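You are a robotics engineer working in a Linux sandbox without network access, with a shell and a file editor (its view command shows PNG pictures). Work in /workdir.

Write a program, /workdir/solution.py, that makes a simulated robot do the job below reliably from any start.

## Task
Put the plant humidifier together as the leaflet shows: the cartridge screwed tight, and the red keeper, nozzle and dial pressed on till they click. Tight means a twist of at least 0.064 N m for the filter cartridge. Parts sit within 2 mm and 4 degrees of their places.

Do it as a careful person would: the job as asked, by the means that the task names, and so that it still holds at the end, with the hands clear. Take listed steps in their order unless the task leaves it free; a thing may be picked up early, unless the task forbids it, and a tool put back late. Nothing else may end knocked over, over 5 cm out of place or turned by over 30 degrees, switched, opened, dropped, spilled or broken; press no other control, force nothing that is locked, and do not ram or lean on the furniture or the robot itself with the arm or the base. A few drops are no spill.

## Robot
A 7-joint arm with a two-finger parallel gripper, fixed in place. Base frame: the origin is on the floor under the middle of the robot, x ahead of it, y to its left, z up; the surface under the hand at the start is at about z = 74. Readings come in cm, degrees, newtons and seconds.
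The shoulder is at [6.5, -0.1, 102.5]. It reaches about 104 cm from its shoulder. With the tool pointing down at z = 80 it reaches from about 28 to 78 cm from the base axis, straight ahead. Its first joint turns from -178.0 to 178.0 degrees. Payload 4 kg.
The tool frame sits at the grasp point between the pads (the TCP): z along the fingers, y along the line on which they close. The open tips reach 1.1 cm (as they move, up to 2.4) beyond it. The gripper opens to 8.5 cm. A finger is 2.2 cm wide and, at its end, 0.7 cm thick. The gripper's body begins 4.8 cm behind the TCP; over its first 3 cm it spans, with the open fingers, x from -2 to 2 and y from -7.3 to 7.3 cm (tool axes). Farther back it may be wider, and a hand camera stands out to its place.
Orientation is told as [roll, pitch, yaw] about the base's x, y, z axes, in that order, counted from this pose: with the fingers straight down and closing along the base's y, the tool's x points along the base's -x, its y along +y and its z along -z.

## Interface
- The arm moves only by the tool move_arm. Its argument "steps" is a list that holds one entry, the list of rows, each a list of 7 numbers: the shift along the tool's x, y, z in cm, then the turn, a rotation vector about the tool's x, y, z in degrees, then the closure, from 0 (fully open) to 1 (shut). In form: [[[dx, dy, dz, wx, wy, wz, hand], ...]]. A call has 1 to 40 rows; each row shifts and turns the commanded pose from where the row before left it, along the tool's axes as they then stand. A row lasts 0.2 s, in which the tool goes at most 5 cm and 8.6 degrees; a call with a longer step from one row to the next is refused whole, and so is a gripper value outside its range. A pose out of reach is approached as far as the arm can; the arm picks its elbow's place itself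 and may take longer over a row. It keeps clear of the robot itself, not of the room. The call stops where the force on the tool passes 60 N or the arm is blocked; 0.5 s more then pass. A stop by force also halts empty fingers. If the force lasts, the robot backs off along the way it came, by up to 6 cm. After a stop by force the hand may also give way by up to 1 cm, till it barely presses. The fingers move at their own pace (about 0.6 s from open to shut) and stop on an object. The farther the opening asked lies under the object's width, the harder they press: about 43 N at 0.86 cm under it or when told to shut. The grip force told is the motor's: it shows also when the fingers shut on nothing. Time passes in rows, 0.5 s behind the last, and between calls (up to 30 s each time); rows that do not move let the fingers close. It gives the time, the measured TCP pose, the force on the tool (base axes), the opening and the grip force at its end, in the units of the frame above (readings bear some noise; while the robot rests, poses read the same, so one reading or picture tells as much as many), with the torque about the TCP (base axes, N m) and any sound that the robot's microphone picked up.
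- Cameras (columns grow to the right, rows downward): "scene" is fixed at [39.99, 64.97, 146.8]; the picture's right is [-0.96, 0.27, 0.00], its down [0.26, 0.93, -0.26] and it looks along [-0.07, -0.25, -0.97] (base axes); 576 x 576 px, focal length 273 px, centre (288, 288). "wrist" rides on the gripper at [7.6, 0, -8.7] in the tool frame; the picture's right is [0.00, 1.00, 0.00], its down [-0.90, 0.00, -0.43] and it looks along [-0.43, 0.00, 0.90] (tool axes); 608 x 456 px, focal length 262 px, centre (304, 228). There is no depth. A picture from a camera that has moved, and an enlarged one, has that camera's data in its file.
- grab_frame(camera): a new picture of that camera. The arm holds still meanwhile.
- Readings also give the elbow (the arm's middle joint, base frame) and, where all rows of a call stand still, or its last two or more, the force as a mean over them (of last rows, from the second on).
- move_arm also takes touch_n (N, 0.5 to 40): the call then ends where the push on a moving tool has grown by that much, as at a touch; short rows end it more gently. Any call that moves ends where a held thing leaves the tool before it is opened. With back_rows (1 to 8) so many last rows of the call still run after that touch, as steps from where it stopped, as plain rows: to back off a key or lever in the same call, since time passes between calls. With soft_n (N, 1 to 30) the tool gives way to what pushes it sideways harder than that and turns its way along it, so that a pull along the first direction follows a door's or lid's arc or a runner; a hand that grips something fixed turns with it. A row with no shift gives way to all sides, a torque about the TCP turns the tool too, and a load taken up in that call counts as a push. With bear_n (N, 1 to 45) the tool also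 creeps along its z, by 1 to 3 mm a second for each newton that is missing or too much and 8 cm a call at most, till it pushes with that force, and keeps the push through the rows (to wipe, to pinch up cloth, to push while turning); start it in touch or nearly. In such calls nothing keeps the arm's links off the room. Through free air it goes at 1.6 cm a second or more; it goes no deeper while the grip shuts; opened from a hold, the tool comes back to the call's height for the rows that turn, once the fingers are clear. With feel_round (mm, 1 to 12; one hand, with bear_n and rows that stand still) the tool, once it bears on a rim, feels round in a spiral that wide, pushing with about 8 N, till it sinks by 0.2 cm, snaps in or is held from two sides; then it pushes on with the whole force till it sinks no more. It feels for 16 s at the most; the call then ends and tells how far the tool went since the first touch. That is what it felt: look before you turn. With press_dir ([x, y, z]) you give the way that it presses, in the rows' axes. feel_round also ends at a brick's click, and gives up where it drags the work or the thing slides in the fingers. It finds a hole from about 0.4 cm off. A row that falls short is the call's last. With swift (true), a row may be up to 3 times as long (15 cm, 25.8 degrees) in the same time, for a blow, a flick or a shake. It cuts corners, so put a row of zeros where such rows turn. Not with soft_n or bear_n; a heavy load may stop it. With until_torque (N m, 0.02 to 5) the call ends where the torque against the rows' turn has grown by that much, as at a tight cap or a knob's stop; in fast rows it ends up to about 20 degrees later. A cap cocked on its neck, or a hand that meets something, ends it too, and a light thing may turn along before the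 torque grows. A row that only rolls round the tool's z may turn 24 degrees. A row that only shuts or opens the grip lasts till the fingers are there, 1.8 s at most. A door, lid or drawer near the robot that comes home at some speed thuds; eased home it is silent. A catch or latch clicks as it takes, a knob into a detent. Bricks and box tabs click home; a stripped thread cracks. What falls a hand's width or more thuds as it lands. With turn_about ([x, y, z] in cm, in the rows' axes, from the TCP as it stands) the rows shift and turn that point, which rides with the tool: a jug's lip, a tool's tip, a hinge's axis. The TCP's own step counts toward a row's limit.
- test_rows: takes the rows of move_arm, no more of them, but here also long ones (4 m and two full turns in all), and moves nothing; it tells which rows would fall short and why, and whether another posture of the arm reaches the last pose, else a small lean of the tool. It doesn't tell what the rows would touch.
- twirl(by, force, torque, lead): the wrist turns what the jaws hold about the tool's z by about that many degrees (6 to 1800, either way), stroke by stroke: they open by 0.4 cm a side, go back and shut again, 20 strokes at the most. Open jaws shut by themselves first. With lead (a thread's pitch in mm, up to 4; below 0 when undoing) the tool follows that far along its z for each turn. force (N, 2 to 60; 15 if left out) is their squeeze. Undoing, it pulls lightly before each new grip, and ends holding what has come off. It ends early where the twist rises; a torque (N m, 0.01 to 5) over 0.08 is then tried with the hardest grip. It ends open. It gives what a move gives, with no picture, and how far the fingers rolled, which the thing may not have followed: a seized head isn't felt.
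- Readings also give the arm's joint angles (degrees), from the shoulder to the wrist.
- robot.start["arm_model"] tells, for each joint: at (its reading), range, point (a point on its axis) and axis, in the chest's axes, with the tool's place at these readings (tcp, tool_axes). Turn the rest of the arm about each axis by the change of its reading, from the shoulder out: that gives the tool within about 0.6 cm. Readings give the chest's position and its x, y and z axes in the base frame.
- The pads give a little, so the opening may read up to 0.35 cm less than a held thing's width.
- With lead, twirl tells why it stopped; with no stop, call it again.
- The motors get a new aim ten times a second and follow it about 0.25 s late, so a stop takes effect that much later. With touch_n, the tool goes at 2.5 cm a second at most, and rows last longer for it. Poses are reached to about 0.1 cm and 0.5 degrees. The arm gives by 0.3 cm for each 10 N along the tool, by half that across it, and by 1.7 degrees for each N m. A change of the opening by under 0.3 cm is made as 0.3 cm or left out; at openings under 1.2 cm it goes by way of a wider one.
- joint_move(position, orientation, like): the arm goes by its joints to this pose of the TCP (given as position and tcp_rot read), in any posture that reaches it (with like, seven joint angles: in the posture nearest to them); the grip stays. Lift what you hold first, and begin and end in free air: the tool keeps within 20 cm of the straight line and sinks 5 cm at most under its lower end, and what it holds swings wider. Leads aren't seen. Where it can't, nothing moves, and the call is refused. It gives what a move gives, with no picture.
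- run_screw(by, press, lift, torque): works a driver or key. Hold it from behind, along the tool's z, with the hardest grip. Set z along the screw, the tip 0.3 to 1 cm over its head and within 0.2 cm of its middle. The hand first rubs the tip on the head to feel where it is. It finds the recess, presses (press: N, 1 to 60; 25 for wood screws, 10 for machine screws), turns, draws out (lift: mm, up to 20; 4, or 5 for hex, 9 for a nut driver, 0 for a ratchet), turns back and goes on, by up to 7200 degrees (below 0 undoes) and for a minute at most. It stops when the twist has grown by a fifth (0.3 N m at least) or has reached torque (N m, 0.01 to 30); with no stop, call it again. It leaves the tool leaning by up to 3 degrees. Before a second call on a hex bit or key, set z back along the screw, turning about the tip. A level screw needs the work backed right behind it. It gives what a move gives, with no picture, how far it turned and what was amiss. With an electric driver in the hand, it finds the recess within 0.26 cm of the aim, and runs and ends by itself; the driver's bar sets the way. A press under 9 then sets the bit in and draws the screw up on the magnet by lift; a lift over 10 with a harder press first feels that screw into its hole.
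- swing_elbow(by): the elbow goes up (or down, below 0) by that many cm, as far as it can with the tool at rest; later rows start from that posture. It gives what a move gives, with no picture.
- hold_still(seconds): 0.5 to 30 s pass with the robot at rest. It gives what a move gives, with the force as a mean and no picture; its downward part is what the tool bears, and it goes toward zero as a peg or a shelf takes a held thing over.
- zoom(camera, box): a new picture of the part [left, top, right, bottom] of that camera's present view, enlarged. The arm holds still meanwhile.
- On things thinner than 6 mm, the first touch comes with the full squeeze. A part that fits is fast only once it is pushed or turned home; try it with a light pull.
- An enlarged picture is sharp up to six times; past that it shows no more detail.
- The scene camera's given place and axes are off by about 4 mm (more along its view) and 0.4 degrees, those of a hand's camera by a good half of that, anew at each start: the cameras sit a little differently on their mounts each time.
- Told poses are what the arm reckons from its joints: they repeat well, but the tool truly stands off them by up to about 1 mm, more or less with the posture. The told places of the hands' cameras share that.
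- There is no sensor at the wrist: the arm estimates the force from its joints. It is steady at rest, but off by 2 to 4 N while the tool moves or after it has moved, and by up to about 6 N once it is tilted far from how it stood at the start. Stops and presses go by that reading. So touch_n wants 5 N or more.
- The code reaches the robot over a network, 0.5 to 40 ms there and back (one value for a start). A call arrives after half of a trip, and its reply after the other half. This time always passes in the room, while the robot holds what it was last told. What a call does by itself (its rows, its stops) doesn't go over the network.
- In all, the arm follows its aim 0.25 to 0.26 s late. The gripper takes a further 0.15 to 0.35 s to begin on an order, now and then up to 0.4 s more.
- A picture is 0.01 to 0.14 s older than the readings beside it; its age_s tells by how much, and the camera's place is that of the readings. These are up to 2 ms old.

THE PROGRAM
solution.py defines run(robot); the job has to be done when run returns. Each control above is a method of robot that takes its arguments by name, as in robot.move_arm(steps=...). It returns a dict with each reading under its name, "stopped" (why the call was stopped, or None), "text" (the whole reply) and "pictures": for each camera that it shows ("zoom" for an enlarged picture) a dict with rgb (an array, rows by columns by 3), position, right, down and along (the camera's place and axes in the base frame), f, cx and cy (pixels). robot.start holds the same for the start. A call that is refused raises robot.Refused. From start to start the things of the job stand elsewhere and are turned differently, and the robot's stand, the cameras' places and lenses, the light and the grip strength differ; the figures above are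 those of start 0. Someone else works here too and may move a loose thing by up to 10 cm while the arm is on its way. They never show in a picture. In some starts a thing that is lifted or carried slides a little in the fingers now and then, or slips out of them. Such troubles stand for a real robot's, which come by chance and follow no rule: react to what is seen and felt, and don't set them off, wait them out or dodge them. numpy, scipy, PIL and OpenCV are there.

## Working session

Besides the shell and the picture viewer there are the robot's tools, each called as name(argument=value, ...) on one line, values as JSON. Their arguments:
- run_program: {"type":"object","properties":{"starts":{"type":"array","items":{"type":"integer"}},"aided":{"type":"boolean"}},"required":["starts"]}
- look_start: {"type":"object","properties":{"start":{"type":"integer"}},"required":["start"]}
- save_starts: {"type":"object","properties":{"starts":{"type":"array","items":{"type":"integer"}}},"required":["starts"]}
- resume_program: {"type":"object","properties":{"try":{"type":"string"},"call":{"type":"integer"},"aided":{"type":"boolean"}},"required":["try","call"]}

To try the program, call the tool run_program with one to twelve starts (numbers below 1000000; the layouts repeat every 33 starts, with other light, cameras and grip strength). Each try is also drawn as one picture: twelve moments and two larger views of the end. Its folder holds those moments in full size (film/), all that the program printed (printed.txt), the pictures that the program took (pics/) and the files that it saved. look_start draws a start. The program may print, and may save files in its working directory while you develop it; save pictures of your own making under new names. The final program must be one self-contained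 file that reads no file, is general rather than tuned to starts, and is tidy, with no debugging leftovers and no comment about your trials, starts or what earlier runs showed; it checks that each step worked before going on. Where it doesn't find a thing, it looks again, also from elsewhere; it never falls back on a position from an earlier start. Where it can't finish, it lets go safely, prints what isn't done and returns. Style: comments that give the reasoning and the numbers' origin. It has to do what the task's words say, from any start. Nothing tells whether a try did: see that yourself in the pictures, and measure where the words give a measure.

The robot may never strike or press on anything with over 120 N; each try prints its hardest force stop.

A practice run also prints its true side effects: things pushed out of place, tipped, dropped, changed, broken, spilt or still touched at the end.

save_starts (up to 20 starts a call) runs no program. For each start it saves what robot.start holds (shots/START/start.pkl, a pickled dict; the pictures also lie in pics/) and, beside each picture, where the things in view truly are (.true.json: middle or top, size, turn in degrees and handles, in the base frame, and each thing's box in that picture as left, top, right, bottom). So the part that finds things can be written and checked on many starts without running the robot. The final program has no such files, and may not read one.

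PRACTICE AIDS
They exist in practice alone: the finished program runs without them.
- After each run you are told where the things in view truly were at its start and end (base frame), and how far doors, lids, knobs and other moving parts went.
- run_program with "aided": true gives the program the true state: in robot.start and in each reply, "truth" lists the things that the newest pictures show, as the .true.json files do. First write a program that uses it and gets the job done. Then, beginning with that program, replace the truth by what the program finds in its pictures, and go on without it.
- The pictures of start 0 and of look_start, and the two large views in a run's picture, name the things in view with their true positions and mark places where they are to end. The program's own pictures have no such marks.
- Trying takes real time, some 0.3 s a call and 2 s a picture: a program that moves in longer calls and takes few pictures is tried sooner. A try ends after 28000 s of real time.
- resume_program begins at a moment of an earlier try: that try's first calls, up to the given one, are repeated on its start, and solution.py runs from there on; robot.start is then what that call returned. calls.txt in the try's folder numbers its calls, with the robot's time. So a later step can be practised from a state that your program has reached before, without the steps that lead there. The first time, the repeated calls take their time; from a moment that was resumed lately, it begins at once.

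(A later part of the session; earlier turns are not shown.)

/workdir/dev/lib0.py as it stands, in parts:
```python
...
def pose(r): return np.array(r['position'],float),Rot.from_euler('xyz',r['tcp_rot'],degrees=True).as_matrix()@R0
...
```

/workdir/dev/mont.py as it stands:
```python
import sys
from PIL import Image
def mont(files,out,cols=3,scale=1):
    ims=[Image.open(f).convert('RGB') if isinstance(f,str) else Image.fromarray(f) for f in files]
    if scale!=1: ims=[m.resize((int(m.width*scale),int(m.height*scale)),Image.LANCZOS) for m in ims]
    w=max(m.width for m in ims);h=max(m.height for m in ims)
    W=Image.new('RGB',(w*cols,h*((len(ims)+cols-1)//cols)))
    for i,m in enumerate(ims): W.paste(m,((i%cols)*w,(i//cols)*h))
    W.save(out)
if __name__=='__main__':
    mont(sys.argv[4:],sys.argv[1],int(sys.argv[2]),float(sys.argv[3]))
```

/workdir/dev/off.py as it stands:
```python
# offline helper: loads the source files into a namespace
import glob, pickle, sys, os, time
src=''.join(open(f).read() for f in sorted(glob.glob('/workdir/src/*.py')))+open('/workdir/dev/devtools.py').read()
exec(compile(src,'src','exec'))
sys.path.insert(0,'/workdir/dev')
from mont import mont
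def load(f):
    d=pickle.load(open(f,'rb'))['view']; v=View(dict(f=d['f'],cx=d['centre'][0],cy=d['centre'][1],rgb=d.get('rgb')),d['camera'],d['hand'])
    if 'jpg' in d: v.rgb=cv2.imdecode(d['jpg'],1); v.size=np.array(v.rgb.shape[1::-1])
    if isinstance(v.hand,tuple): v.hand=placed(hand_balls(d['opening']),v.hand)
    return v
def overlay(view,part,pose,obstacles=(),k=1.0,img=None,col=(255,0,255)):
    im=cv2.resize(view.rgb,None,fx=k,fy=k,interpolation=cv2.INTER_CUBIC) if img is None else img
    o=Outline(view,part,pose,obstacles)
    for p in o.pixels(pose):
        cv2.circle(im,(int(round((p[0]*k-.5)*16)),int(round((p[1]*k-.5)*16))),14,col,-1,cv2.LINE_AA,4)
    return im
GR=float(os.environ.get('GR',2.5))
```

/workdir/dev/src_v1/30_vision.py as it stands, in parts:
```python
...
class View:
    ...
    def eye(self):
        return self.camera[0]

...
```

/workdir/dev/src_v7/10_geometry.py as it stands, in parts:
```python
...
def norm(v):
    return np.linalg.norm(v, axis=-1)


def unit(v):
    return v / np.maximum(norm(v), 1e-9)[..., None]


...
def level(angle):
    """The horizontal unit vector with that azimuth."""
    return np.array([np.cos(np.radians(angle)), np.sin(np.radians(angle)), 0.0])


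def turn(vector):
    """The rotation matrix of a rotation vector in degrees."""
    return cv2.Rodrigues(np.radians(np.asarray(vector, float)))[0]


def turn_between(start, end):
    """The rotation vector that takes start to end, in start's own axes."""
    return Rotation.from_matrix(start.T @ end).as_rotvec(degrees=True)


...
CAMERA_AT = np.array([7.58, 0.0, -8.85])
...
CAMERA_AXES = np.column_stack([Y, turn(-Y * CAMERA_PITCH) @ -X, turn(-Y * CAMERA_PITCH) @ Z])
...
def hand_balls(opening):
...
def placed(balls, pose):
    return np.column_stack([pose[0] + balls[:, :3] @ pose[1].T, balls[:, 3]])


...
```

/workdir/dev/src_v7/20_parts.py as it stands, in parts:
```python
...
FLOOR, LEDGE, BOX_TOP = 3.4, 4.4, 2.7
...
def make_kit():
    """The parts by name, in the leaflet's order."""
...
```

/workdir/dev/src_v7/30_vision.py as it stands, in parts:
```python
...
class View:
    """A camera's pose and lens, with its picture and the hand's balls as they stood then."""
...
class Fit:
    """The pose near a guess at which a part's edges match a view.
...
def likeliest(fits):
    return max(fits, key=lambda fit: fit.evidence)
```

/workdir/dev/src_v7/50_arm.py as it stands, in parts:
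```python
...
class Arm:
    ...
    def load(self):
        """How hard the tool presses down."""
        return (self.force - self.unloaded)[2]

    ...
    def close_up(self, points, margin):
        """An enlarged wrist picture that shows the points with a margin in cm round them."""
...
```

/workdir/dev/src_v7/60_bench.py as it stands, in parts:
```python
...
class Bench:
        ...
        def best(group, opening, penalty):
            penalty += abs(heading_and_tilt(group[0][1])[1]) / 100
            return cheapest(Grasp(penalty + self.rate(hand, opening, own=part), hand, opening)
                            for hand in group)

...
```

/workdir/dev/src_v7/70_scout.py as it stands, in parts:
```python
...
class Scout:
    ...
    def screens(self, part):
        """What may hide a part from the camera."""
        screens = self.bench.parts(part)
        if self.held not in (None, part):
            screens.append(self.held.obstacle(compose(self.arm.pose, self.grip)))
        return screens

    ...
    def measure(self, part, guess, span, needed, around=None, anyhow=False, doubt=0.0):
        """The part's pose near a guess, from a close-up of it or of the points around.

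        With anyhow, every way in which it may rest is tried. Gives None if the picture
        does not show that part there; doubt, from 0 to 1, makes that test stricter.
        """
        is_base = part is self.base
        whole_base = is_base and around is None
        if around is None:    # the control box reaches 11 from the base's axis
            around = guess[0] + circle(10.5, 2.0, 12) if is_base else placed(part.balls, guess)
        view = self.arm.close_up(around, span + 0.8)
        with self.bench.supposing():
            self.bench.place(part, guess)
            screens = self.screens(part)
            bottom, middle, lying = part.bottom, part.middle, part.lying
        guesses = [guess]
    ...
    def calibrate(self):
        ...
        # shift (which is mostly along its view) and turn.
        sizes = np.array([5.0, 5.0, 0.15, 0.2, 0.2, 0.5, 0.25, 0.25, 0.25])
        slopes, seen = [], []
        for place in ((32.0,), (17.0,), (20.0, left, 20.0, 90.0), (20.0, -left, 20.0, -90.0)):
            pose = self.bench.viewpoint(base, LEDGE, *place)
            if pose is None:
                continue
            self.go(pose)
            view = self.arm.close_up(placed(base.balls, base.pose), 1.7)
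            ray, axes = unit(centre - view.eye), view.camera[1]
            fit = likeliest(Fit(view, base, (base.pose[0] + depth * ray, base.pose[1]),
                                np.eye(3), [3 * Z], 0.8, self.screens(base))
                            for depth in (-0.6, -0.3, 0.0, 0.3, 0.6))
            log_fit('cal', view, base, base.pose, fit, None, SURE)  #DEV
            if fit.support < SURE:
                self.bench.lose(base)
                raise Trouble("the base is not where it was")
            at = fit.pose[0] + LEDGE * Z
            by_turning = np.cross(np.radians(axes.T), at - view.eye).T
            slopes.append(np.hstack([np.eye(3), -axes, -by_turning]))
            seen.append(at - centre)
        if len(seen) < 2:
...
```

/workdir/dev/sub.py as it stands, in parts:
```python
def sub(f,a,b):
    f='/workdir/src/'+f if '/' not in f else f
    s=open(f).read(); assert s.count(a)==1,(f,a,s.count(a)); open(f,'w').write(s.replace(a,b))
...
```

run_program(starts=[212,213,214,215,216,217,218,219,220,221,222,223])

```text
start 212: the program ran to its end; ended at 853 s after 522 calls; force stops 0; side effects: none; picture: runs/046_start212/film.png
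truly, at the start (base frame, cm): humidifier base middle [33.0, 44.6, 77.0], turned -43.0 degrees; float ring middle [51.1, 46.4, 74.7], turned 54.0 degrees; humidifier tank middle [19.6, 54.1, 79.0], turned -83.0 degrees; mist pipe middle [58.9, 41.3, 81.5], turned 164.0 degrees; tank lid middle [47.2, 30.4, 75.4], turned 131.0 degrees; float keeper middle [37.1, 33.8, 74.7], turned -14.0 degrees; filter cartridge middle [25.9, 27.9, 75.3], turned -168.0 degrees; mist nozzle middle [37.8, 22.8, 75.3], turned 23.0 degrees; mist dial middle [48.0, 57.1, 74.9], turned 145.0 degrees; white name label middle [60.8, 14.8, 78.7], turned -45.0 degrees; purple name label middle [65.1, 19.1, 78.7], turned -45.0 degrees; label holder middle [62.9, 17.0, 75.5], turned -45.0 degrees; purple corm cup middle [65.6, 7.2, 77.6], turned -125.0 degrees; white corm cup middle [72.0, 13.6, 77.6], turned 175.0 degrees
truly, at the end (base frame, cm): humidifier base middle [33.1, 44.6, 77.0], turned -46.0 degrees; humidifier tank middle [34.7, 46.3, 83.4], turned -102.0 degrees; mist pipe middle [34.7, 46.3, 84.9], turned -176.0 degrees; tank lid middle [34.7, 46.3, 89.1], turned 152.0 degrees; mist nozzle middle [34.7, 46.3, 92.8], turned 45.0 degrees; mist dial middle [28.5, 40.2, 77.8], turned 92.0 degrees; heat sink middle [-0.6, 65.5, 75.5], turned 135.0 degrees; thumb knob middle [11.8, 69.5, 75.3], turned 135.0 degrees; heat sink middle [4.9, 71.1, 75.5], turned 135.0 degrees
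The humidifier is put together.

start 213: the program ran to its end; ended at 970 s after 584 calls; force stops 0; side effects: none; picture: runs/046_start213/film.png
truly, at the start (base frame, cm): humidifier base middle [62.6, 22.5, 77.0], turned -169.0 degrees; float ring middle [39.4, -13.3, 74.7], turned 173.0 degrees; humidifier tank middle [44.1, 34.3, 79.0], turned 126.0 degrees; mist pipe middle [64.4, -3.4, 81.5], turned 94.0 degrees; tank lid middle [50.3, -10.9, 75.4], turned 107.0 degrees; float keeper middle [40.7, -4.0, 74.7], turned 93.0 degrees; filter cartridge middle [40.0, 19.5, 75.3], turned 39.0 degrees; mist nozzle middle [42.1, 11.4, 75.3], turned 148.0 degrees; mist dial middle [61.3, -8.4, 74.9], turned 65.0 degrees; heat sink middle [45.9, 46.8, 75.5], turned 90.0 degrees; light module middle [39.6, 52.2, 74.9], turned 90.0 degrees; heat sink middle [53.7, 46.8, 75.5], turned 90.0 degrees; thumb knob middle [57.5, 40.8, 75.3], turned 90.0 degrees; lamp shade middle [61.4, 47.0, 76.2], turned 90.0 degrees
truly, at the end (base frame, cm): humidifier base middle [62.5, 22.8, 77.0], turned -175.0 degrees; humidifier tank middle [62.7, 20.4, 83.4], turned 101.0 degrees; mist pipe middle [62.7, 20.3, 84.9], turned 115.0 degrees; tank lid middle [62.7, 20.4, 89.1], turned 140.0 degrees; mist nozzle middle [62.7, 20.3, 92.8], turned 116.0 degrees; mist dial middle [61.9, 29.1, 77.8], turned 176.0 degrees; thumb knob middle [57.5, 40.8, 75.3], turned 90.0 degrees; heat sink middle [45.9, 46.8, 75.5], turned 90.0 degrees; heat sink middle [53.7, 46.8, 75.5], turned 90.0 degrees; thumb knob middle [65.0, 40.8, 75.3], turned 90.0 degrees
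The humidifier is put together.

start 214: the program ran to its end; ended at 978 s after 606 calls; force stops 0; side effects: none; picture: runs/046_start214/film.png
truly, at the start (base frame, cm): humidifier base middle [42.0, 43.2, 77.0], turned 136.0 degrees; float ring middle [28.8, 54.5, 74.7], turned -64.0 degrees; humidifier tank middle [35.1, 63.1, 79.0], turned 49.0 degrees; mist pipe middle [58.0, 46.6, 81.5], turned 132.0 degrees; tank lid middle [54.2, 34.2, 75.4], turned 112.0 degrees; float keeper middle [40.0, 29.3, 74.7], turned 8.0 degrees; filter cartridge middle [23.3, 45.7, 75.3], turned -142.0 degrees; mist nozzle middle [46.6, 26.2, 75.3], turned 44.0 degrees; mist dial middle [55.2, 51.5, 74.9], turned 168.0 degrees; white name label middle [71.4, 18.4, 78.7], turned -45.0 degrees; purple name label middle [75.7, 22.6, 78.7], turned -45.0 degrees; purple corm cup middle [76.2, 10.7, 77.6], turned -125.0 degrees; label holder middle [73.5, 20.5, 75.5], turned -45.0 degrees
truly, at the end (base frame, cm): humidifier base middle [38.2, 41.2, 77.0], turned -88.0 degrees; humidifier tank middle [40.6, 41.3, 83.4], turned 34.0 degrees; mist pipe middle [40.6, 41.3, 84.9], turned 147.0 degrees; tank lid middle [40.5, 41.3, 89.1], turned 127.0 degrees; mist nozzle middle [40.6, 41.3, 92.8], turned 61.0 degrees; mist dial middle [31.9, 41.0, 77.8], turned 88.0 degrees; heat sink middle [10.0, 69.1, 75.5], turned 135.0 degrees
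At the keeper: the keeper has been moved.
The humidifier is put together.

start 215: the program ran to its end; ended at 937 s after 554 calls; force stops 0; side effects: none; picture: runs/046_start215/film.png
truly, at the start (base frame, cm): humidifier base middle [51.4, 43.4, 77.0], turned -38.0 degrees; float ring middle [56.0, 10.4, 74.7], turned -51.0 degrees; humidifier tank middle [39.1, 57.5, 79.0], turned 152.0 degrees; mist pipe middle [71.7, 34.2, 81.5], turned 144.0 degrees; tank lid middle [56.6, 24.9, 75.4], turned 40.0 degrees; float keeper middle [34.2, 43.6, 74.7], turned -163.0 degrees; filter cartridge middle [27.6, 44.5, 75.3], turned -158.0 degrees; mist nozzle middle [45.8, 29.2, 75.3], turned -103.0 degrees; mist dial middle [68.1, 29.9, 74.9], turned 152.0 degrees; heat sink middle [17.0, 62.0, 75.5], turned 135.0 degrees; light module middle [8.8, 61.4, 74.9], turned 135.0 degrees
truly, at the end (base frame, cm): humidifier base middle [51.3, 43.9, 77.0], turned -44.0 degrees; humidifier tank middle [52.9, 45.6, 83.4], turned 136.0 degrees; tank lid middle [52.9, 45.6, 89.1], turned 57.0 degrees; mist nozzle middle [52.9, 45.6, 92.8], turned -96.0 degrees; mist dial middle [46.9, 39.3, 77.8], turned -145.0 degrees
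At the dial: the dial has been moved.
The humidifier is put together.

start 216: the program ran to its end; ended at 992 s after 608 calls; force stops 0; side effects: none; picture: runs/046_start216/film.png
truly, at the start (base frame, cm): humidifier base middle [42.1, 37.6, 77.0], turned -42.0 degrees; float ring middle [47.3, 26.6, 74.7], turned 48.0 degrees; humidifier tank middle [32.5, 57.2, 79.0], turned -46.0 degrees; mist pipe middle [66.4, 39.8, 81.5], turned 170.0 degrees; tank lid middle [56.2, 30.1, 75.4], turned 130.0 degrees; float keeper middle [34.4, 28.7, 74.7], turned -34.0 degrees; filter cartridge middle [25.0, 40.2, 75.3], turned 69.0 degrees; mist nozzle middle [49.4, 18.2, 75.3], turned 90.0 degrees; mist dial middle [57.1, 51.2, 74.9], turned 9.0 degrees
truly, at the end (base frame, cm): humidifier base middle [40.9, 39.1, 77.0], turned -90.0 degrees; humidifier tank middle [43.3, 39.1, 83.4], turned -65.0 degrees; mist pipe middle [43.2, 39.1, 84.9], turned -179.0 degrees; tank lid middle [43.2, 39.1, 89.1], turned 147.0 degrees; mist nozzle middle [43.2, 39.1, 92.8], turned 113.0 degrees; mist dial middle [34.5, 39.2, 77.8], turned -56.0 degrees; heat sink middle [10.0, 62.0, 75.5], turned 135.0 degrees; thumb knob middle [22.4, 66.0, 75.3], turned 135.0 degrees; heat sink middle [15.5, 67.5, 75.5], turned 135.0 degrees; light module middle [1.7, 61.4, 74.9], turned 135.0 degrees
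The humidifier is put together.

start 217: the program ran to its end; ended at 1030 s after 622 calls; force stops 0; side effects: none; picture: runs/046_start217/film.png
truly, at the start (base frame, cm): humidifier base middle [51.7, 49.4, 77.0], turned -27.0 degrees; float ring middle [29.1, 55.5, 74.7], turned 96.0 degrees; humidifier tank middle [40.5, 66.4, 79.0], turned 9.0 degrees; mist pipe middle [73.8, 42.7, 81.5], turned 125.0 degrees; tank lid middle [61.9, 36.9, 75.4], turned -142.0 degrees; float keeper middle [30.8, 46.6, 74.7], turned 74.0 degrees; filter cartridge middle [36.2, 43.3, 75.3], turned -96.0 degrees; mist nozzle middle [49.3, 27.7, 75.3], turned 55.0 degrees; mist dial middle [39.3, 36.5, 74.9], turned 86.0 degrees; white name label middle [78.5, 18.4, 78.7], turned -45.0 degrees; purple corm cup middle [83.3, 10.7, 77.6], turned -125.0 degrees; purple name label middle [82.7, 22.6, 78.7], turned -45.0 degrees
truly, at the end (base frame, cm): humidifier base middle [47.6, 43.2, 77.0], turned 5.0 degrees; humidifier tank middle [47.3, 45.5, 83.4], turned -1.0 degrees; mist pipe middle [47.3, 45.6, 84.9], turned 110.0 degrees; tank lid middle [47.3, 45.5, 89.1], turned -128.0 degrees; mist nozzle middle [47.3, 45.6, 92.8], turned 70.0 degrees; mist dial middle [48.1, 36.8, 77.8], turned -116.0 degrees
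The humidifier is put together.

start 218: the program ran to its end; ended at 1219 s after 759 calls; force stops 0; side effects: none; picture: runs/046_start218/film.png
truly, at the start (base frame, cm): humidifier base middle [51.5, 40.0, 77.0], turned -43.0 degrees; float ring middle [75.1, 37.9, 74.7], turned 33.0 degrees; humidifier tank middle [40.7, 55.5, 79.0], turned 34.0 degrees; mist pipe middle [67.5, 39.4, 81.5], turned 107.0 degrees; tank lid middle [59.4, 26.0, 75.4], turned 122.0 degrees; float keeper middle [31.5, 47.2, 74.7], turned 151.0 degrees; filter cartridge middle [55.3, 54.2, 75.3], turned -13.0 degrees; mist nozzle middle [56.4, 12.4, 75.3], turned 133.0 degrees; mist dial middle [52.6, 18.5, 74.9], turned -56.0 degrees; white name label middle [78.5, 11.3, 78.7], turned -45.0 degrees; purple corm cup middle [83.3, 3.7, 77.6], turned -125.0 degrees; purple name label middle [82.7, 15.6, 78.7], turned -45.0 degrees; label holder middle [80.6, 13.4, 75.5], turned -45.0 degrees; white corm cup middle [89.1, -2.1, 77.6], turned 135.0 degrees; white corm cup middle [89.7, 10.0, 77.6], turned 175.0 degrees
truly, at the end (base frame, cm): humidifier base middle [51.5, 40.2, 77.0], turned -46.0 degrees; humidifier tank middle [53.2, 41.9, 83.4], turned 18.0 degrees; mist pipe middle [53.2, 41.8, 84.9], turned 117.0 degrees; tank lid middle [53.2, 41.9, 89.1], turned 138.0 degrees; mist nozzle middle [53.2, 41.8, 92.8], turned 175.0 degrees; mist dial middle [46.9, 35.7, 77.8], turned -170.0 degrees; heat sink middle [17.0, 62.0, 75.5], turned 135.0 degrees; thumb knob middle [29.5, 66.0, 75.3], turned 135.0 degrees; light module middle [8.8, 61.4, 74.9], turned 135.0 degrees; heat sink middle [22.6, 67.5, 75.5], turned 135.0 degrees
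At the float ring: the base is not where it was.
At the float ring: the base is not where it was.
At the float ring: the views of the base do not agree.
At the float ring: the base is not where it was.
At the float ring: the base is not where it was.
At the float ring: the base is not where it was.
The humidifier is put together.

start 219: the program ran to its end; ended at 1020 s after 624 calls; force stops 0; side effects: none; picture: runs/046_start219/film.png
truly, at the start (base frame, cm): humidifier base middle [44.8, 51.3, 77.0], turned 150.0 degrees; float ring middle [47.3, 66.9, 74.7], turned 37.0 degrees; humidifier tank middle [29.6, 63.2, 79.0], turned -42.0 degrees; mist pipe middle [66.6, 40.6, 81.5], turned 118.0 degrees; tank lid middle [52.8, 35.2, 75.4], turned -152.0 degrees; float keeper middle [15.4, 62.8, 74.7], turned 143.0 degrees; filter cartridge middle [40.7, 33.0, 75.3], turned 44.0 degrees; mist nozzle middle [45.9, 25.8, 75.3], turned 62.0 degrees; mist dial middle [16.8, 58.5, 74.9], turned -124.0 degrees; heat sink middle [10.0, 69.1, 75.5], turned 135.0 degrees
truly, at the end (base frame, cm): humidifier base middle [38.8, 48.2, 77.0], turned -139.0 degrees; humidifier tank middle [40.4, 46.3, 83.4], turned -69.0 degrees; mist pipe middle [40.3, 46.4, 84.9], turned 136.0 degrees; tank lid middle [40.4, 46.3, 89.1], turned -136.0 degrees; mist nozzle middle [40.3, 46.4, 92.8], turned 83.0 degrees; mist dial middle [34.6, 53.1, 77.8], turned -50.0 degrees
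At the float ring: the base slipped out of the fingers.
At the tank: the tank slipped out of the fingers.
The humidifier is put together.

start 220: the program ran to its end; ended at 998 s after 598 calls; force stops 0; side effects: none; picture: runs/046_start220/film.png
truly, at the start (base frame, cm): humidifier base middle [49.8, 49.2, 77.0], turned -43.0 degrees; float ring middle [34.6, 62.8, 74.7], turned 32.0 degrees; humidifier tank middle [20.8, 55.9, 79.0], turned 49.0 degrees; mist pipe middle [74.2, 38.6, 81.5], turned 101.0 degrees; tank lid middle [59.3, 37.5, 75.4], turned 134.0 degrees; float keeper middle [46.9, 65.6, 74.7], turned -83.0 degrees; filter cartridge middle [28.5, 44.5, 75.3], turned -40.0 degrees; mist nozzle middle [41.8, 26.4, 75.3], turned -95.0 degrees; mist dial middle [49.7, 22.4, 74.9], turned 15.0 degrees; white name label middle [75.0, 14.8, 78.7], turned -45.0 degrees; purple name label middle [79.2, 19.1, 78.7], turned -45.0 degrees; label holder middle [77.1, 17.0, 75.5], turned -45.0 degrees
truly, at the end (base frame, cm): humidifier base middle [49.9, 49.2, 77.0], turned -44.0 degrees; humidifier tank middle [51.6, 50.8, 83.4], turned 24.0 degrees; tank lid middle [51.6, 50.8, 89.1], turned 149.0 degrees; mist nozzle middle [51.6, 50.8, 92.8], turned 9.0 degrees; mist dial middle [45.5, 44.5, 77.8], turned 170.0 degrees
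At the float ring: the float ring has been moved.
The humidifier is put together.

start 221: the program ran to its end; ended at 1040 s after 629 calls; force stops 0; side effects: none; picture: runs/046_start221/film.png
truly, at the start (base frame, cm): humidifier base middle [45.8, 43.2, 77.0], turned -39.0 degrees; float ring middle [28.8, 40.5, 74.7], turned 21.0 degrees; humidifier tank middle [39.4, 61.5, 79.0], turned -133.0 degrees; mist pipe middle [64.6, 37.6, 81.5], turned 134.0 degrees; tank lid middle [53.7, 28.6, 75.4], turned -145.0 degrees; float keeper middle [29.0, 54.4, 74.7], turned 140.0 degrees; filter cartridge middle [32.2, 68.7, 75.3], turned 80.0 degrees; mist nozzle middle [50.9, 15.3, 75.3], turned -112.0 degrees; mist dial middle [67.3, 33.0, 74.9], turned -73.0 degrees; light module middle [5.2, 64.9, 74.9], turned 135.0 degrees; heat sink middle [13.5, 65.5, 75.5], turned 135.0 degrees; heat sink middle [19.0, 71.1, 75.5], turned 135.0 degrees; thumb knob middle [26.0, 69.5, 75.3], turned 135.0 degrees; pot saucer middle [-2.5, 76.7, 75.7], turned -45.0 degrees; lamp shade middle [24.3, 76.7, 76.2], turned 135.0 degrees
truly, at the end (base frame, cm): humidifier base middle [45.7, 43.4, 77.0], turned -42.0 degrees; humidifier tank middle [47.4, 45.1, 83.4], turned -148.0 degrees; mist pipe middle [47.3, 45.2, 84.9], turned 148.0 degrees; tank lid middle [47.3, 45.1, 89.1], turned -130.0 degrees; mist nozzle middle [47.3, 45.2, 92.8], turned -84.0 degrees; mist dial middle [41.4, 38.6, 77.8], turned -11.0 degrees
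At the cartridge: the cartridge slipped out of the fingers.
The humidifier is put together.

start 222: the program ran to its end; ended at 851 s after 509 calls; force stops 0; side effects: none; picture: runs/046_start222/film.png
truly, at the start (base frame, cm): humidifier base middle [36.2, 53.4, 77.0], turned -36.0 degrees; float ring middle [25.2, 57.9, 74.7], turned 154.0 degrees; humidifier tank middle [31.5, 71.9, 79.0], turned 75.0 degrees; mist pipe middle [59.8, 42.2, 81.5], turned 104.0 degrees; tank lid middle [44.5, 27.9, 75.4], turned 78.0 degrees; float keeper middle [30.7, 41.0, 74.7], turned -113.0 degrees; filter cartridge middle [14.3, 65.6, 75.3], turned 48.0 degrees; mist nozzle middle [22.8, 45.0, 75.3], turned 61.0 degrees; mist dial middle [34.1, 33.2, 74.9], turned 66.0 degrees; light module middle [-5.4, 68.4, 74.9], turned 135.0 degrees; heat sink middle [2.9, 69.1, 75.5], turned 135.0 degrees
truly, at the end (base frame, cm): humidifier base middle [36.3, 53.7, 77.0], turned -44.0 degrees; humidifier tank middle [38.0, 55.4, 83.4], turned 65.0 degrees; mist pipe middle [38.0, 55.5, 84.9], turned 127.0 degrees; tank lid middle [38.1, 55.4, 89.1], turned 102.0 degrees; mist nozzle middle [38.0, 55.5, 92.8], turned 51.0 degrees; mist dial middle [31.8, 49.1, 77.8], turned -162.0 degrees; heat sink middle [2.9, 69.1, 75.5], turned 135.0 degrees
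The humidifier is put together.

start 223: the program ran to its end; ended at 1091 s after 667 calls; force stops 0; side effects: none; picture: runs/046_start223/film.png
truly, at the start (base frame, cm): humidifier base middle [45.2, 40.7, 77.0], turned -49.0 degrees; float ring middle [31.9, 42.5, 74.7], turned 130.0 degrees; humidifier tank middle [33.9, 54.5, 79.0], turned 56.0 degrees; mist pipe middle [66.5, 34.3, 81.5], turned 139.0 degrees; tank lid middle [56.1, 30.9, 75.4], turned 135.0 degrees; float keeper middle [32.2, 35.9, 74.7], turned -56.0 degrees; filter cartridge middle [21.3, 40.9, 75.3], turned 40.0 degrees; mist nozzle middle [45.9, 26.0, 75.3], turned 31.0 degrees; mist dial middle [49.5, 15.3, 74.9], turned -17.0 degrees; heat sink middle [10.0, 62.0, 75.5], turned 135.0 degrees; light module middle [1.7, 61.4, 74.9], turned 135.0 degrees
truly, at the end (base frame, cm): humidifier base middle [45.3, 40.7, 77.0], turned -49.0 degrees; humidifier tank middle [47.2, 42.3, 83.4], turned 39.0 degrees; mist pipe middle [47.2, 42.3, 84.9], turned 152.0 degrees; tank lid middle [47.2, 42.3, 89.1], turned 170.0 degrees; mist nozzle middle [47.2, 42.3, 92.8], turned 39.0 degrees; mist dial middle [40.5, 36.5, 77.8], turned 134.0 degrees; heat sink middle [10.0, 62.0, 75.5], turned 135.0 degrees; thumb knob middle [22.4, 66.0, 75.3], turned 135.0 degrees; heat sink middle [15.5, 67.5, 75.5], turned 135.0 degrees
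At the lid: the lid slipped out of the fingers.
At the lid: the lid slipped out of the fingers.
At the lid: the lid slipped out of the fingers.
The humidifier is put together.
```

```bash
cd /workdir && awk 'NR<=175' runs/046_start218/calls.txt | grep -n "zoom\|grab" | awk '{printf "%s:%s ", $2, substr($4,1,1)}'; echo; python3 - <<'EOF'
import glob, json, numpy as np
from PIL import Image
fs=sorted(glob.glob('/workdir/runs/046_start218/pics/*_zoom.png'))
sel=[]
for f in fs:
    j=json.load(open(f[:-4]+'.json')); n=int(f.split('/')[-1][:3])
    if n<260 and j['position'][2]<112: sel.append(f); print(n,j['position'],j['along'],j['f'])
ims=[Image.open(f).convert('RGB').resize((300,300)) for f in sel[:20]]
W=Image.new('RGB',(1500,1200))
for i,im in enumerate(ims): W.paste(im,(300*(i%5),300*(i//5)))
W.save('/tmp/m.png')
EOF
```

```text
10.4:g 12.8:z 13.3:z 13.5:z 13.8:z 17.4:z 17.8:z 18.1:z 18.5:z 18.7:z 24.2:g 34.3:g 40.8:z 44.9:g 52.6:z 62.0:z 72.1:g 72.2:z 72.3:z 72.5:z 72.7:z 73.4:z 73.6:z 73.8:z 74.2:z 80.8:z 85.0:g 92.7:z 99.8:z 109.8:g 110.0:z 110.2:z 110.3:z 110.5:z 111.2:z 111.4:z 111.6:z 112.1:z 118.7:z 122.8:g 130.5:z 139.7:z 151.0:z 160.2:g 160.4:z 160.9:z 161.1:z 161.3:z 161.5:z 162.0:z 162.2:z 162.4:z 169.2:z 173.3:g 173.5:z 181.2:z 190.5:z 204.7:g 204.8:z 205.0:z 205.2:z 205.6:z 206.3:z 206.6:z 206.8:z 207.1:z 207.4:z 214.8:z 219.3:g 219.6:z 219.9:z 227.5:z 234.7:z 245.6:z 256.4:g 256.6:z 256.8:z 256.9:z 257.1:z 257.9:z 258.1:z 258.3:z 258.6:z 258.9:z 
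35 [52.51, 41.83, 110.45] [-0.0106, -0.0101, -0.9999] 785.1
43 [52.39, 41.64, 95.47] [-0.1408, -0.1246, -0.9821] 430.1
49 [47.85, 46.8, 97.2] [0.2896, -0.3188, -0.9025] 638.2
67 [52.5, 41.55, 110.43] [-0.0052, -0.0139, -0.9999] 785.1
75 [52.46, 41.5, 95.38] [-0.1362, -0.1233, -0.9829] 430.1
79 [48.01, 46.61, 97.27] [0.2803, -0.3238, -0.9037] 641.6
97 [52.56, 41.63, 110.45] [-0.0106, -0.0112, -0.9999] 785.1
105 [52.44, 41.56, 95.42] [-0.1393, -0.1256, -0.9822] 429.3
111 [47.93, 46.57, 97.26] [0.2839, -0.3178, -0.9047] 641.6
117 [56.98, 36.5, 97.23] [-0.2864, 0.3148, -0.905] 638.2
135 [52.35, 41.84, 110.44] [-0.0102, -0.0051, -0.9999] 787.7
139 [52.23, 41.82, 109.74] [-0.1313, -0.1217, -0.9838] 1187.5
143 [52.31, 41.65, 95.42] [-0.1394, -0.1242, -0.9824] 429.3
149 [47.65, 46.89, 97.15] [0.2914, -0.3248, -0.8998] 639.0
172 [52.96, 41.16, 110.37] [-0.0071, -0.0066, -1.0] 785.1
176 [52.85, 41.24, 109.69] [-0.1381, -0.121, -0.983] 1217.8
177 [52.85, 41.24, 109.7] [-0.1381, -0.121, -0.983] 1570.3
181 [52.8, 41.19, 95.38] [-0.1383, -0.1207, -0.983] 428.9
184 [48.48, 46.22, 97.24] [0.2754, -0.3238, -0.9052] 641.6
190 [57.29, 35.96, 97.21] [-0.4183, 0.2857, -0.8622] 621.6
208 [52.88, 41.2, 110.44] [-0.0733, -0.0583, -0.9956] 785.1
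215 [52.8, 41.16, 95.49] [-0.1406, -0.1155, -0.9833] 431.2
219 [48.4, 46.39, 97.16] [0.175, -0.2034, -0.9633] 646.8
224 [57.4, 36.05, 97.21] [-0.2342, 0.2585, -0.9373] 648.6
241 [52.51, 41.63, 110.48] [-0.1368, -0.1186, -0.9834] 780.0
248 [52.45, 41.57, 95.52] [-0.0999, -0.1481, -0.9839] 430.8
251 [47.97, 46.76, 97.11] [0.1551, -0.3176, -0.9354] 645.1
257 [56.99, 36.46, 97.25] [-0.2887, 0.3214, -0.9019] 641.6
```

View /tmp/m.png

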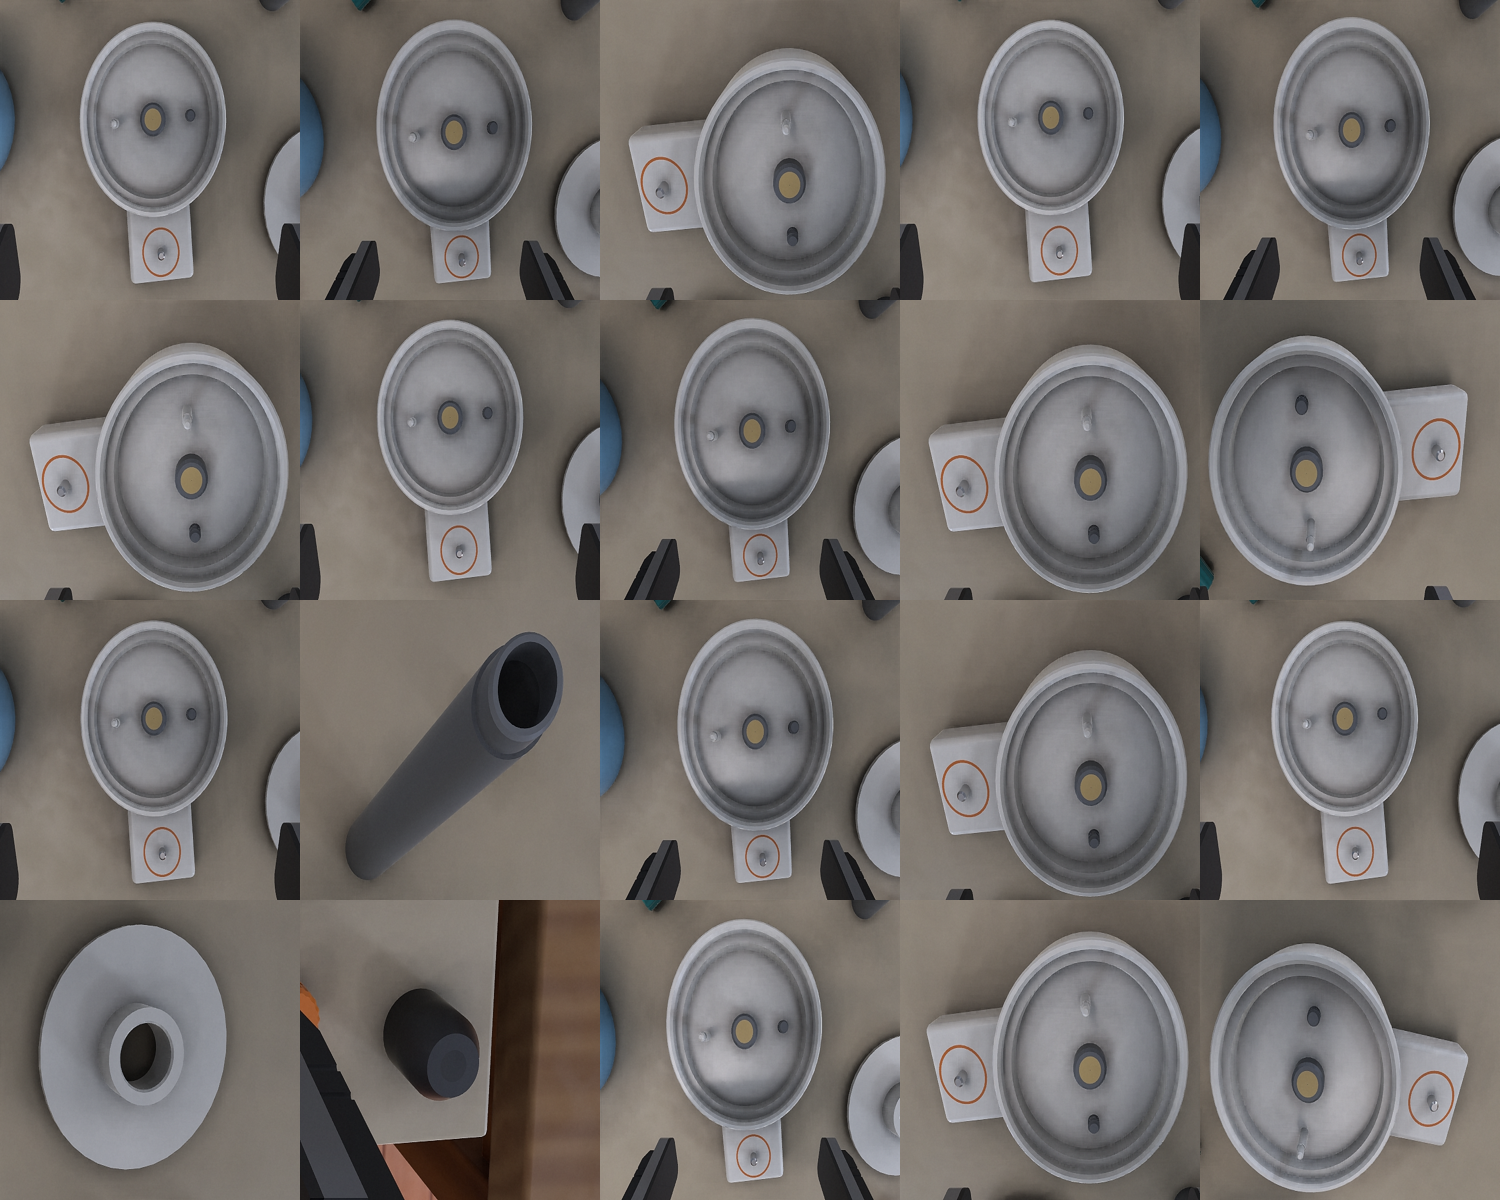

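View /workdir/runs/046_start223/film.png

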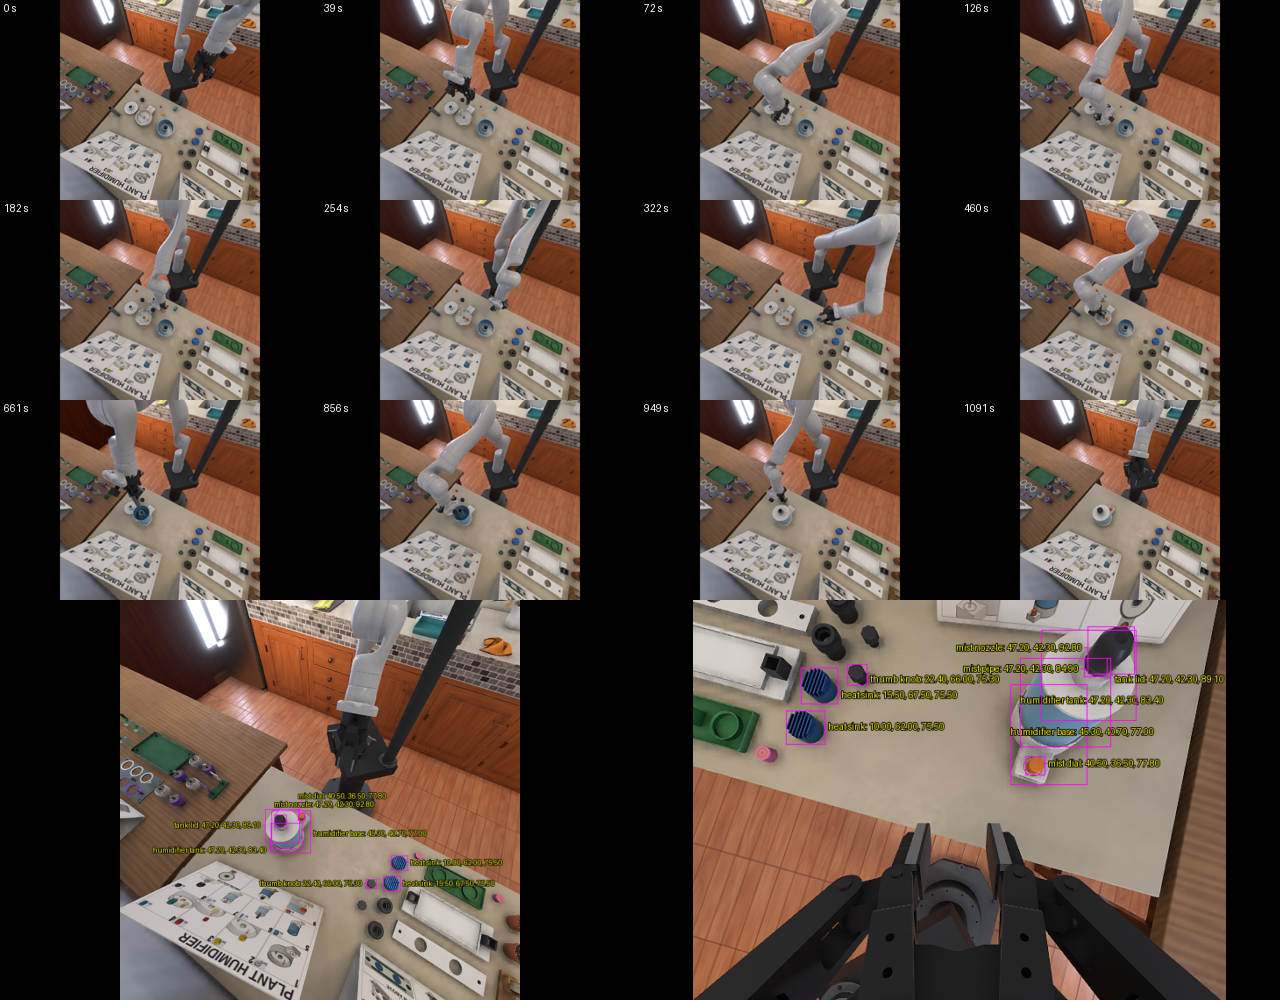

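```bash
cd /workdir && sed -n '/^class Outline/,$p' src/30_vision.py; cat > dev/t_218.py <<'EOF'
exec(open('/workdir/dev/t_211.py').read().split("if __name__=='__main__':\n    fs")[0])
D='/workdir/runs/046_start218/pics/'
def pv(n):
    j=json.load(open(D+'%03d_zoom.json'%n)); j['rgb']=np.array(Image.open(D+'%03d_zoom.png'%n).convert('RGB'))
    cam=(np.array(j['position']),np.column_stack([j['right'],j['down'],j['along']]))
    axes=cam[1]@CAMERA_AXES.T; hand=(cam[0]-axes@CAMERA_AT,axes)
    return View(j,cam,placed(hand_balls(8.5),hand))
base=make_kit()['base']
true=(np.array([51.5,40.0,74.])-2.4*level(-133),turn(Z*-133.))
print('true',true[0])
for n in (35,43,49,111,117,190,219,224,251,257):
    v=pv(n); best=None
    for d in product((-.5,0,.5),repeat=3):
        f=Fit(v,base,(true[0]+d,true[1]),np.eye(3),[3*Z],0.8,[])
        if best is None or f.evidence>best.evidence: best=f
    print(n,(best.pose[0]-true[0]).round(2),round(turn_between(true[1],best.pose[1])[2],1),round(best.support,2),flush=True)
EOF
python3 dev/t_218.py
```

```text
class Outline:
    """The edges of a part that a view should show, and their matches in the picture."""

    def __init__(self, view, part, pose, obstacles):
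        self.view = view
        points, tangents = part.edges(pose, view.eye)
        world = pose[0] + points @ pose[1].T
        seen = view.shows(world, [part.obstacle(pose), *obstacles])
        self.points, self.tangents = points[seen], tangents[seen]
        # The silhouette always shows; an edge between two faces does only in the right light.
        hull = cv2.convexHull(view.project(world).astype(np.float32))
        inside = [cv2.pointPolygonTest(hull, tuple(pixel), True) for pixel in self.pixels(pose)]
        self.outer = np.array(inside) < 0.02 * view.scale(pose[0])
        self.importance = np.where(self.outer, 3.0, 1.0)
        self.image = view.smooth(1.0)

    def pixels(self, pose):
        return self.view.project(pose[0] + self.points @ pose[1].T)

    def normals(self, pose):
        ahead = self.view.project(pose[0] + (self.points + 0.01 * self.tangents) @ pose[1].T)
        return unit(ahead - self.pixels(pose))[:, ::-1] * [1, -1]

    def search(self, pose, ways, span):
        """The pose, shifted by up to span along two ways, that lies best on the picture's edges."""
        scale = self.view.scale(pose[0] + pose[1] @ self.points.mean(axis=0))
        pitch = max(2, round(span * scale / 22))
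        steps = np.arange(-span, span + 1e-6, pitch / scale)
        shifts = np.stack(np.meshgrid(steps, steps), -1).reshape(-1, 2) @ ways
        some = slice(None, None, 1 + len(self.points) // 250)
        points = pose[0] + self.points[some] @ pose[1].T + shifts[:, None]
        score = self.view.on_edges(points, self.tangents[some] @ pose[1].T, pitch)
        return pose[0] + shifts[np.argmax(score @ self.importance[some])], pose[1]

    def match(self, pose, window):
        """For each point, find the edge across it within so many pixels."""
        offsets = np.arange(-window - 1.0, window + 1.1, 0.5)
        pixels, self.normal = self.pixels(pose), self.normals(pose)
        strips = sample(self.image, pixels[:, None] + offsets[:, None] * self.normal[:, None])
        slope = norm(strips[:, 2:] - strips[:, :-2])
        left, mid, right = slope[:, :-2], slope[:, 1:-1], slope[:, 2:]
        offsets = offsets[2:-2]
        # A clear edge changes the brightness by 2 % a pixel, and stands out of the grain.
        clear = np.hypot(0.02 * np.sqrt(self.importance) * (strips.mean(axis=(1, 2)) + 25),
                         2.5 * self.view.grain)[:, None]
        strength = np.where((mid >= left) & (mid > right), mid ** 2 / (mid ** 2 + clear ** 2), 0.0)
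        nearest = np.argmax(strength * np.exp(-(offsets / window) ** 2), axis=1)
        best = np.arange(len(pixels)), nearest
        bend = np.minimum((left - 2 * mid + right)[best], -1e-9)
        offset = offsets[nearest] + np.clip(0.25 * (left - right)[best] / bend, -0.5, 0.5)
        self.found, self.weight = pixels + offset[:, None] * self.normal, strength[best]

    def misses(self, pose):
        return np.sum((self.pixels(pose) - self.found) * self.normal, axis=1)

    def refine(self, pose, ways, pivot):
        """The pose, moved in the given ways (shift and turn), that lies on the picture's edges."""
        def moved(amounts):
            shift, spin = np.split(amounts @ ways, 2)
            return pivot + shift + turn(spin) @ (pose[0] - pivot), turn(spin) @ pose[1]

        amounts, prior = np.zeros(len(ways)), np.eye(len(ways))
        for window in (7.0, 7.0, 6.0, 5.0, 4.0, 3.0, 3.0, 2.5):
            self.match(moved(amounts), window)
            miss = self.misses(moved(amounts))
            slope = np.column_stack([self.misses(moved(amounts + 0.01 * way)) - miss
                                     for way in prior]) / 0.01
            # Neighbouring points err together, so some ten of them count as one reading.
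            weight = 0.1 * self.weight / (1 + (2.5 * miss / window) ** 2) ** 2
            amounts -= np.linalg.solve(slope.T @ (weight[:, None] * slope) + prior,
                                       slope.T @ (weight * miss) + amounts)
        return moved(amounts)

    def hits(self, pose):
        """For each point, how clear an edge lies on it, from 0 to 1.

        The picture is good to 1.5 pixels, and the outlines to 0.035 cm.
        """
        self.match(pose, 3.0)
        slack = np.maximum(1.5, 0.035 * self.view.scale(pose[0] + self.points @ pose[1].T))
        return self.weight * (np.abs(self.misses(pose)) < slack)


class Fit:
    """The pose near a guess at which a part's edges match a view.

    shifts and turns are the ways in which it may move, each as long as the move to be
    expected. The first two shifts are searched over the span before refining. support
    is the share of its edges that the picture shows; evidence weighs different guesses.
    """

    def __init__(self, view, part, guess, shifts, turns=(), span=0.0, obstacles=()):
        self.pose, self.support, self.evidence = guess, 0.0, -np.inf
        outline = Outline(view, part, guess, obstacles)
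        if span and len(outline.points) >= 20:
            self.pose = outline.search(guess, unit(np.array(shifts[:2])), span)
            outline = Outline(view, part, self.pose, obstacles)
        if len(outline.points) < 20:
            return
        ways = np.array([[*s, 0, 0, 0] for s in shifts] + [[0, 0, 0, *t] for t in turns], float)
        pivot = self.pose[0] + self.pose[1] @ outline.points.mean(axis=0)
        self.pose = outline.refine(self.pose, ways, pivot)
        hits = outline.hits(self.pose)
        self.support = float(np.average(hits, weights=outline.importance))
        # Each hit counts against what lies midway between chance and a right outline.
        self.evidence = float((hits - np.where(outline.outer, 0.5, 0.25)) @ outline.importance)


def likeliest(fits):
    return max(fits, key=lambda fit: fit.evidence)
true [53.14 41.76 74.  ]
35 [-0.68 -0.31 -0.54] -0.3 0.79
43 [-0.64 -0.37 -0.38] -0.4 0.85
49 [ 0.37 -0.61 -0.21] 0.0 0.84
111 [ 0.35 -0.63 -0.18] 0.0 0.84
117 [-0.54  0.69 -0.2 ] -0.7 0.86
190 [-0.7   0.58 -0.14] -0.7 0.84
219 [ 0.32 -0.59 -0.3 ] 0.0 0.84
224 [-0.52  0.66 -0.26] -0.7 0.85
251 [ 0.16 -0.72 -0.27] 0.1 0.85
257 [-0.54  0.68 -0.22] -0.7 0.86
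```

```bash
cd /workdir && sed -n '/^def log_fit/,/^def /p' dev/devtools.py | head -30; cat >> dev/t_218.py <<'EOF'
EOF
cat > dev/t_cal2.py <<'EOF'
exec(open('/workdir/dev/off.py').read())
base=make_kit()['base']; rng=np.random.default_rng(int(sys.argv[1]))
def cal(v,guess,span):
    ray=unit(guess[0]+LEDGE*Z-v.eye)
    return likeliest(Fit(v,base,(guess[0]+d*ray,guess[1]),np.eye(3),[3*Z],span,[]) for d in (-0.6,-0.3,0,0.3,0.6))
bad=Counter(); n=0; T=Counter()
for d in sys.argv[2:]:
    for f in sorted(glob.glob(d+'/k*cal_*.pkl')):
        k=pickle.load(open(f,'rb')); v=load(f); g=k['guess']
        t=time.time(); ref=cal(v,g,0.8); T[0]+=time.time()-t
        if ref.support<.6: continue
        n+=1
        for far in (0,1.2,1.9):
            g2=(ref.pose[0]*[1,1,0]+g[0]*[0,0,1]+far*level(rng.uniform(0,360)),g[1]) if far else g
            t=time.time(); fit=cal(v,g2,2.0); T[1]+=(time.time()-t)/3; e=norm(fit.pose[0]-ref.pose[0])
            if e>.08: bad[far]+=1; print(f[5:],far,(fit.pose[0]-ref.pose[0]).round(2),round(ref.support,2),round(fit.support,2),flush=True)
print(n,bad,T[0]/n,T[1]/n)
EOF
(OMP_NUM_THREADS=1 python3 dev/t_cal2.py 1 $(sed -n '1~2p' /tmp/dirs) > /tmp/c1.txt 2>&1 &); OMP_NUM_THREADS=1 timeout 560 python3 dev/t_cal2.py 2 $(sed -n '2~2p' /tmp/dirs) > /tmp/c2.txt 2>&1; sleep 15; tail -n 20 /tmp/c1.txt /tmp/c2.txt
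```

```text
def log_fit(what, view, part, guess, fit, share, needed, hand=None, **more):
    mid = lambda p: p[0] + p[1][:, 2] * part.height / 2
    out = ['  %s #%d' % (what, _count[0] + 1), part.name, 'sup', fit.support, 'fill', share and '%.2f/%.2f' % tuple(share), 'moved', mid(fit.pose) - mid(guess), 'turn %.1f' % (angle_between(guess[1][:, 2], fit.pose[1][:, 2]) if part.name != 'base' else turn_between(guess[1], fit.pose[1])[2])]
    if TRUE[part.name] in FRESH:
        t = TRUTH[TRUE[part.name]]; tp = true_pose(part, t)
        out += ['ERR', mid(fit.pose) - mid(tp), 'ang %.0f' % (angle_between(tp[1][:, 2], fit.pose[1][:, 2]) if part.name != 'base' else turn_between(tp[1], fit.pose[1])[2]), 'tilt', t['tilt']]
    if fit.support <= needed: out += ['REJECT']
    say(*out)
    keep(view, what + '_' + part.name, part=part.name, pose=fit.pose, guess=guess, hand=hand, support=fit.support, share=share, **more)
def final_truth(job):
==> /tmp/c1.txt <==
041_start162/k013_cal_base.pkl 1.9 [-0.   -0.01  0.1 ] 0.79 0.8
70 Counter({1.9: 1}) 0.922990676334926 1.1438242776053296

==> /tmp/c2.txt <==
039_start140/k021_cal_base.pkl 1.2 [-0.01 -0.01  0.08] 0.73 0.75
039_start140/k021_cal_base.pkl 1.9 [-0.01 -0.01  0.12] 0.73 0.74
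67 Counter({1.2: 1, 1.9: 1}) 0.9405292824133119 1.1608644540037092
```

```bash
cd /workdir && cat runs/0[1-4]*/log.txt 2>/dev/null | grep " mount " | sed 's/.*\[\(.*\)\].*resid/\1/' | python3 -c "
import sys,numpy as np
a=np.array([[float(x) for x in l.split()] for l in sys.stdin if len(l.split())==10]); a=np.unique(a.round(1),axis=0)
np.set_printoptions(precision=2,suppress=True); print(len(a)); print('std',a.std(0)); print('max',np.abs(a).max(0))"
cat > dev/t_cal3.py <<'EOF'
exec(open('/workdir/dev/t_cal2.py').read().split('bad=')[0])
bad=Counter(); n=0
for d in sys.argv[2:]:
    for f in sorted(glob.glob(d+'/k*cal_*.pkl')):
        k=pickle.load(open(f,'rb')); v=load(f); g=k['guess']; ref=k['pose']
        if k['support']<.6: continue
        n+=1; ray=unit(ref[0]+LEDGE*Z-v.eye)
        for far in (-1.2,-.9,.9,1.2):
            fit=cal(v,(ref[0]+far*ray+rng.uniform(0,1)*level(rng.uniform(0,360)),g[1]),2.0)
            if norm(fit.pose[0]-ref[0])>.13: bad[far]+=1
print(n,bad)
EOF
OMP_NUM_THREADS=1 python3 dev/t_cal3.py 1 $(sed -n '1~4p' /tmp/dirs)
```

```text
137
std [0.16 0.15 0.04 0.13 0.11 0.3  0.09 0.09 0.01 0.03]
max [0.5 0.4 0.1 0.4 0.3 0.8 0.3 0.3 0.1 0.2]
37 Counter({1.2: 34, -1.2: 27, 0.9: 5, -0.9: 1})
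```

```bash
cd /workdir && python3 - <<'EOF'
exec(open('dev/sub.py').read())
sub('70_scout.py','''            view = self.arm.close_up(placed(base.balls, base.pose), 1.7)
            ray, axes = unit(centre - view.eye), view.camera[1]
            fit = likeliest(Fit(view, base, (base.pose[0] + depth * ray, base.pose[1]),
                                np.eye(3), [3 * Z], 0.8, self.screens(base))
                            for depth in (-0.6, -0.3, 0.0, 0.3, 0.6))
''','''            # A mount that is off by 1 makes the base jump by 2 when the hand turns round.
            view = self.arm.close_up(placed(base.balls, base.pose), 2.2)
            ray, axes = unit(centre - view.eye), view.camera[1]
            fit = likeliest(Fit(view, base, (base.pose[0] + depth * ray, base.pose[1]),
                                np.eye(3), [3 * Z], 2.0, self.screens(base))
                            for depth in np.linspace(-1.2, 1.2, 9))
''')
sub('70_scout.py','''        is_base = part is self.base
''','''        span = span if self.calibrated else max(span, 1.6)    # for the error of the camera's mount
        is_base = part is self.base
''')
EOF
sed -i 's/for d in (-0.6,-0.3,0,0.3,0.6)/for d in np.linspace(-1.2,1.2,9)/' dev/t_cal2.py
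(OMP_NUM_THREADS=1 python3 dev/t_cal2.py 1 $(sed -n '1~2p' /tmp/dirs) > /tmp/c1.txt 2>&1 &); OMP_NUM_THREADS=1 python3 dev/t_cal3.py 1 $(sed -n '1~4p' /tmp/dirs); sleep 240; cat /tmp/c1.txt; dev/build.sh
```

```text
37 Counter()
039_start133/k013_cal_base.pkl 1.9 [-0.01  0.   -0.1 ] 0.79 0.76
040_start150/k025_cal_base.pkl 1.9 [ 0.   -0.01  0.12] 0.76 0.78
041_start160/k013_cal_base.pkl 1.2 [-0.   -0.   -0.09] 0.79 0.78
041_start160/k013_cal_base.pkl 1.9 [-0.   -0.   -0.09] 0.79 0.78
041_start162/k013_cal_base.pkl 1.9 [-0.   -0.01  0.1 ] 0.79 0.8
NO ATTR view __dict__ 2267
```

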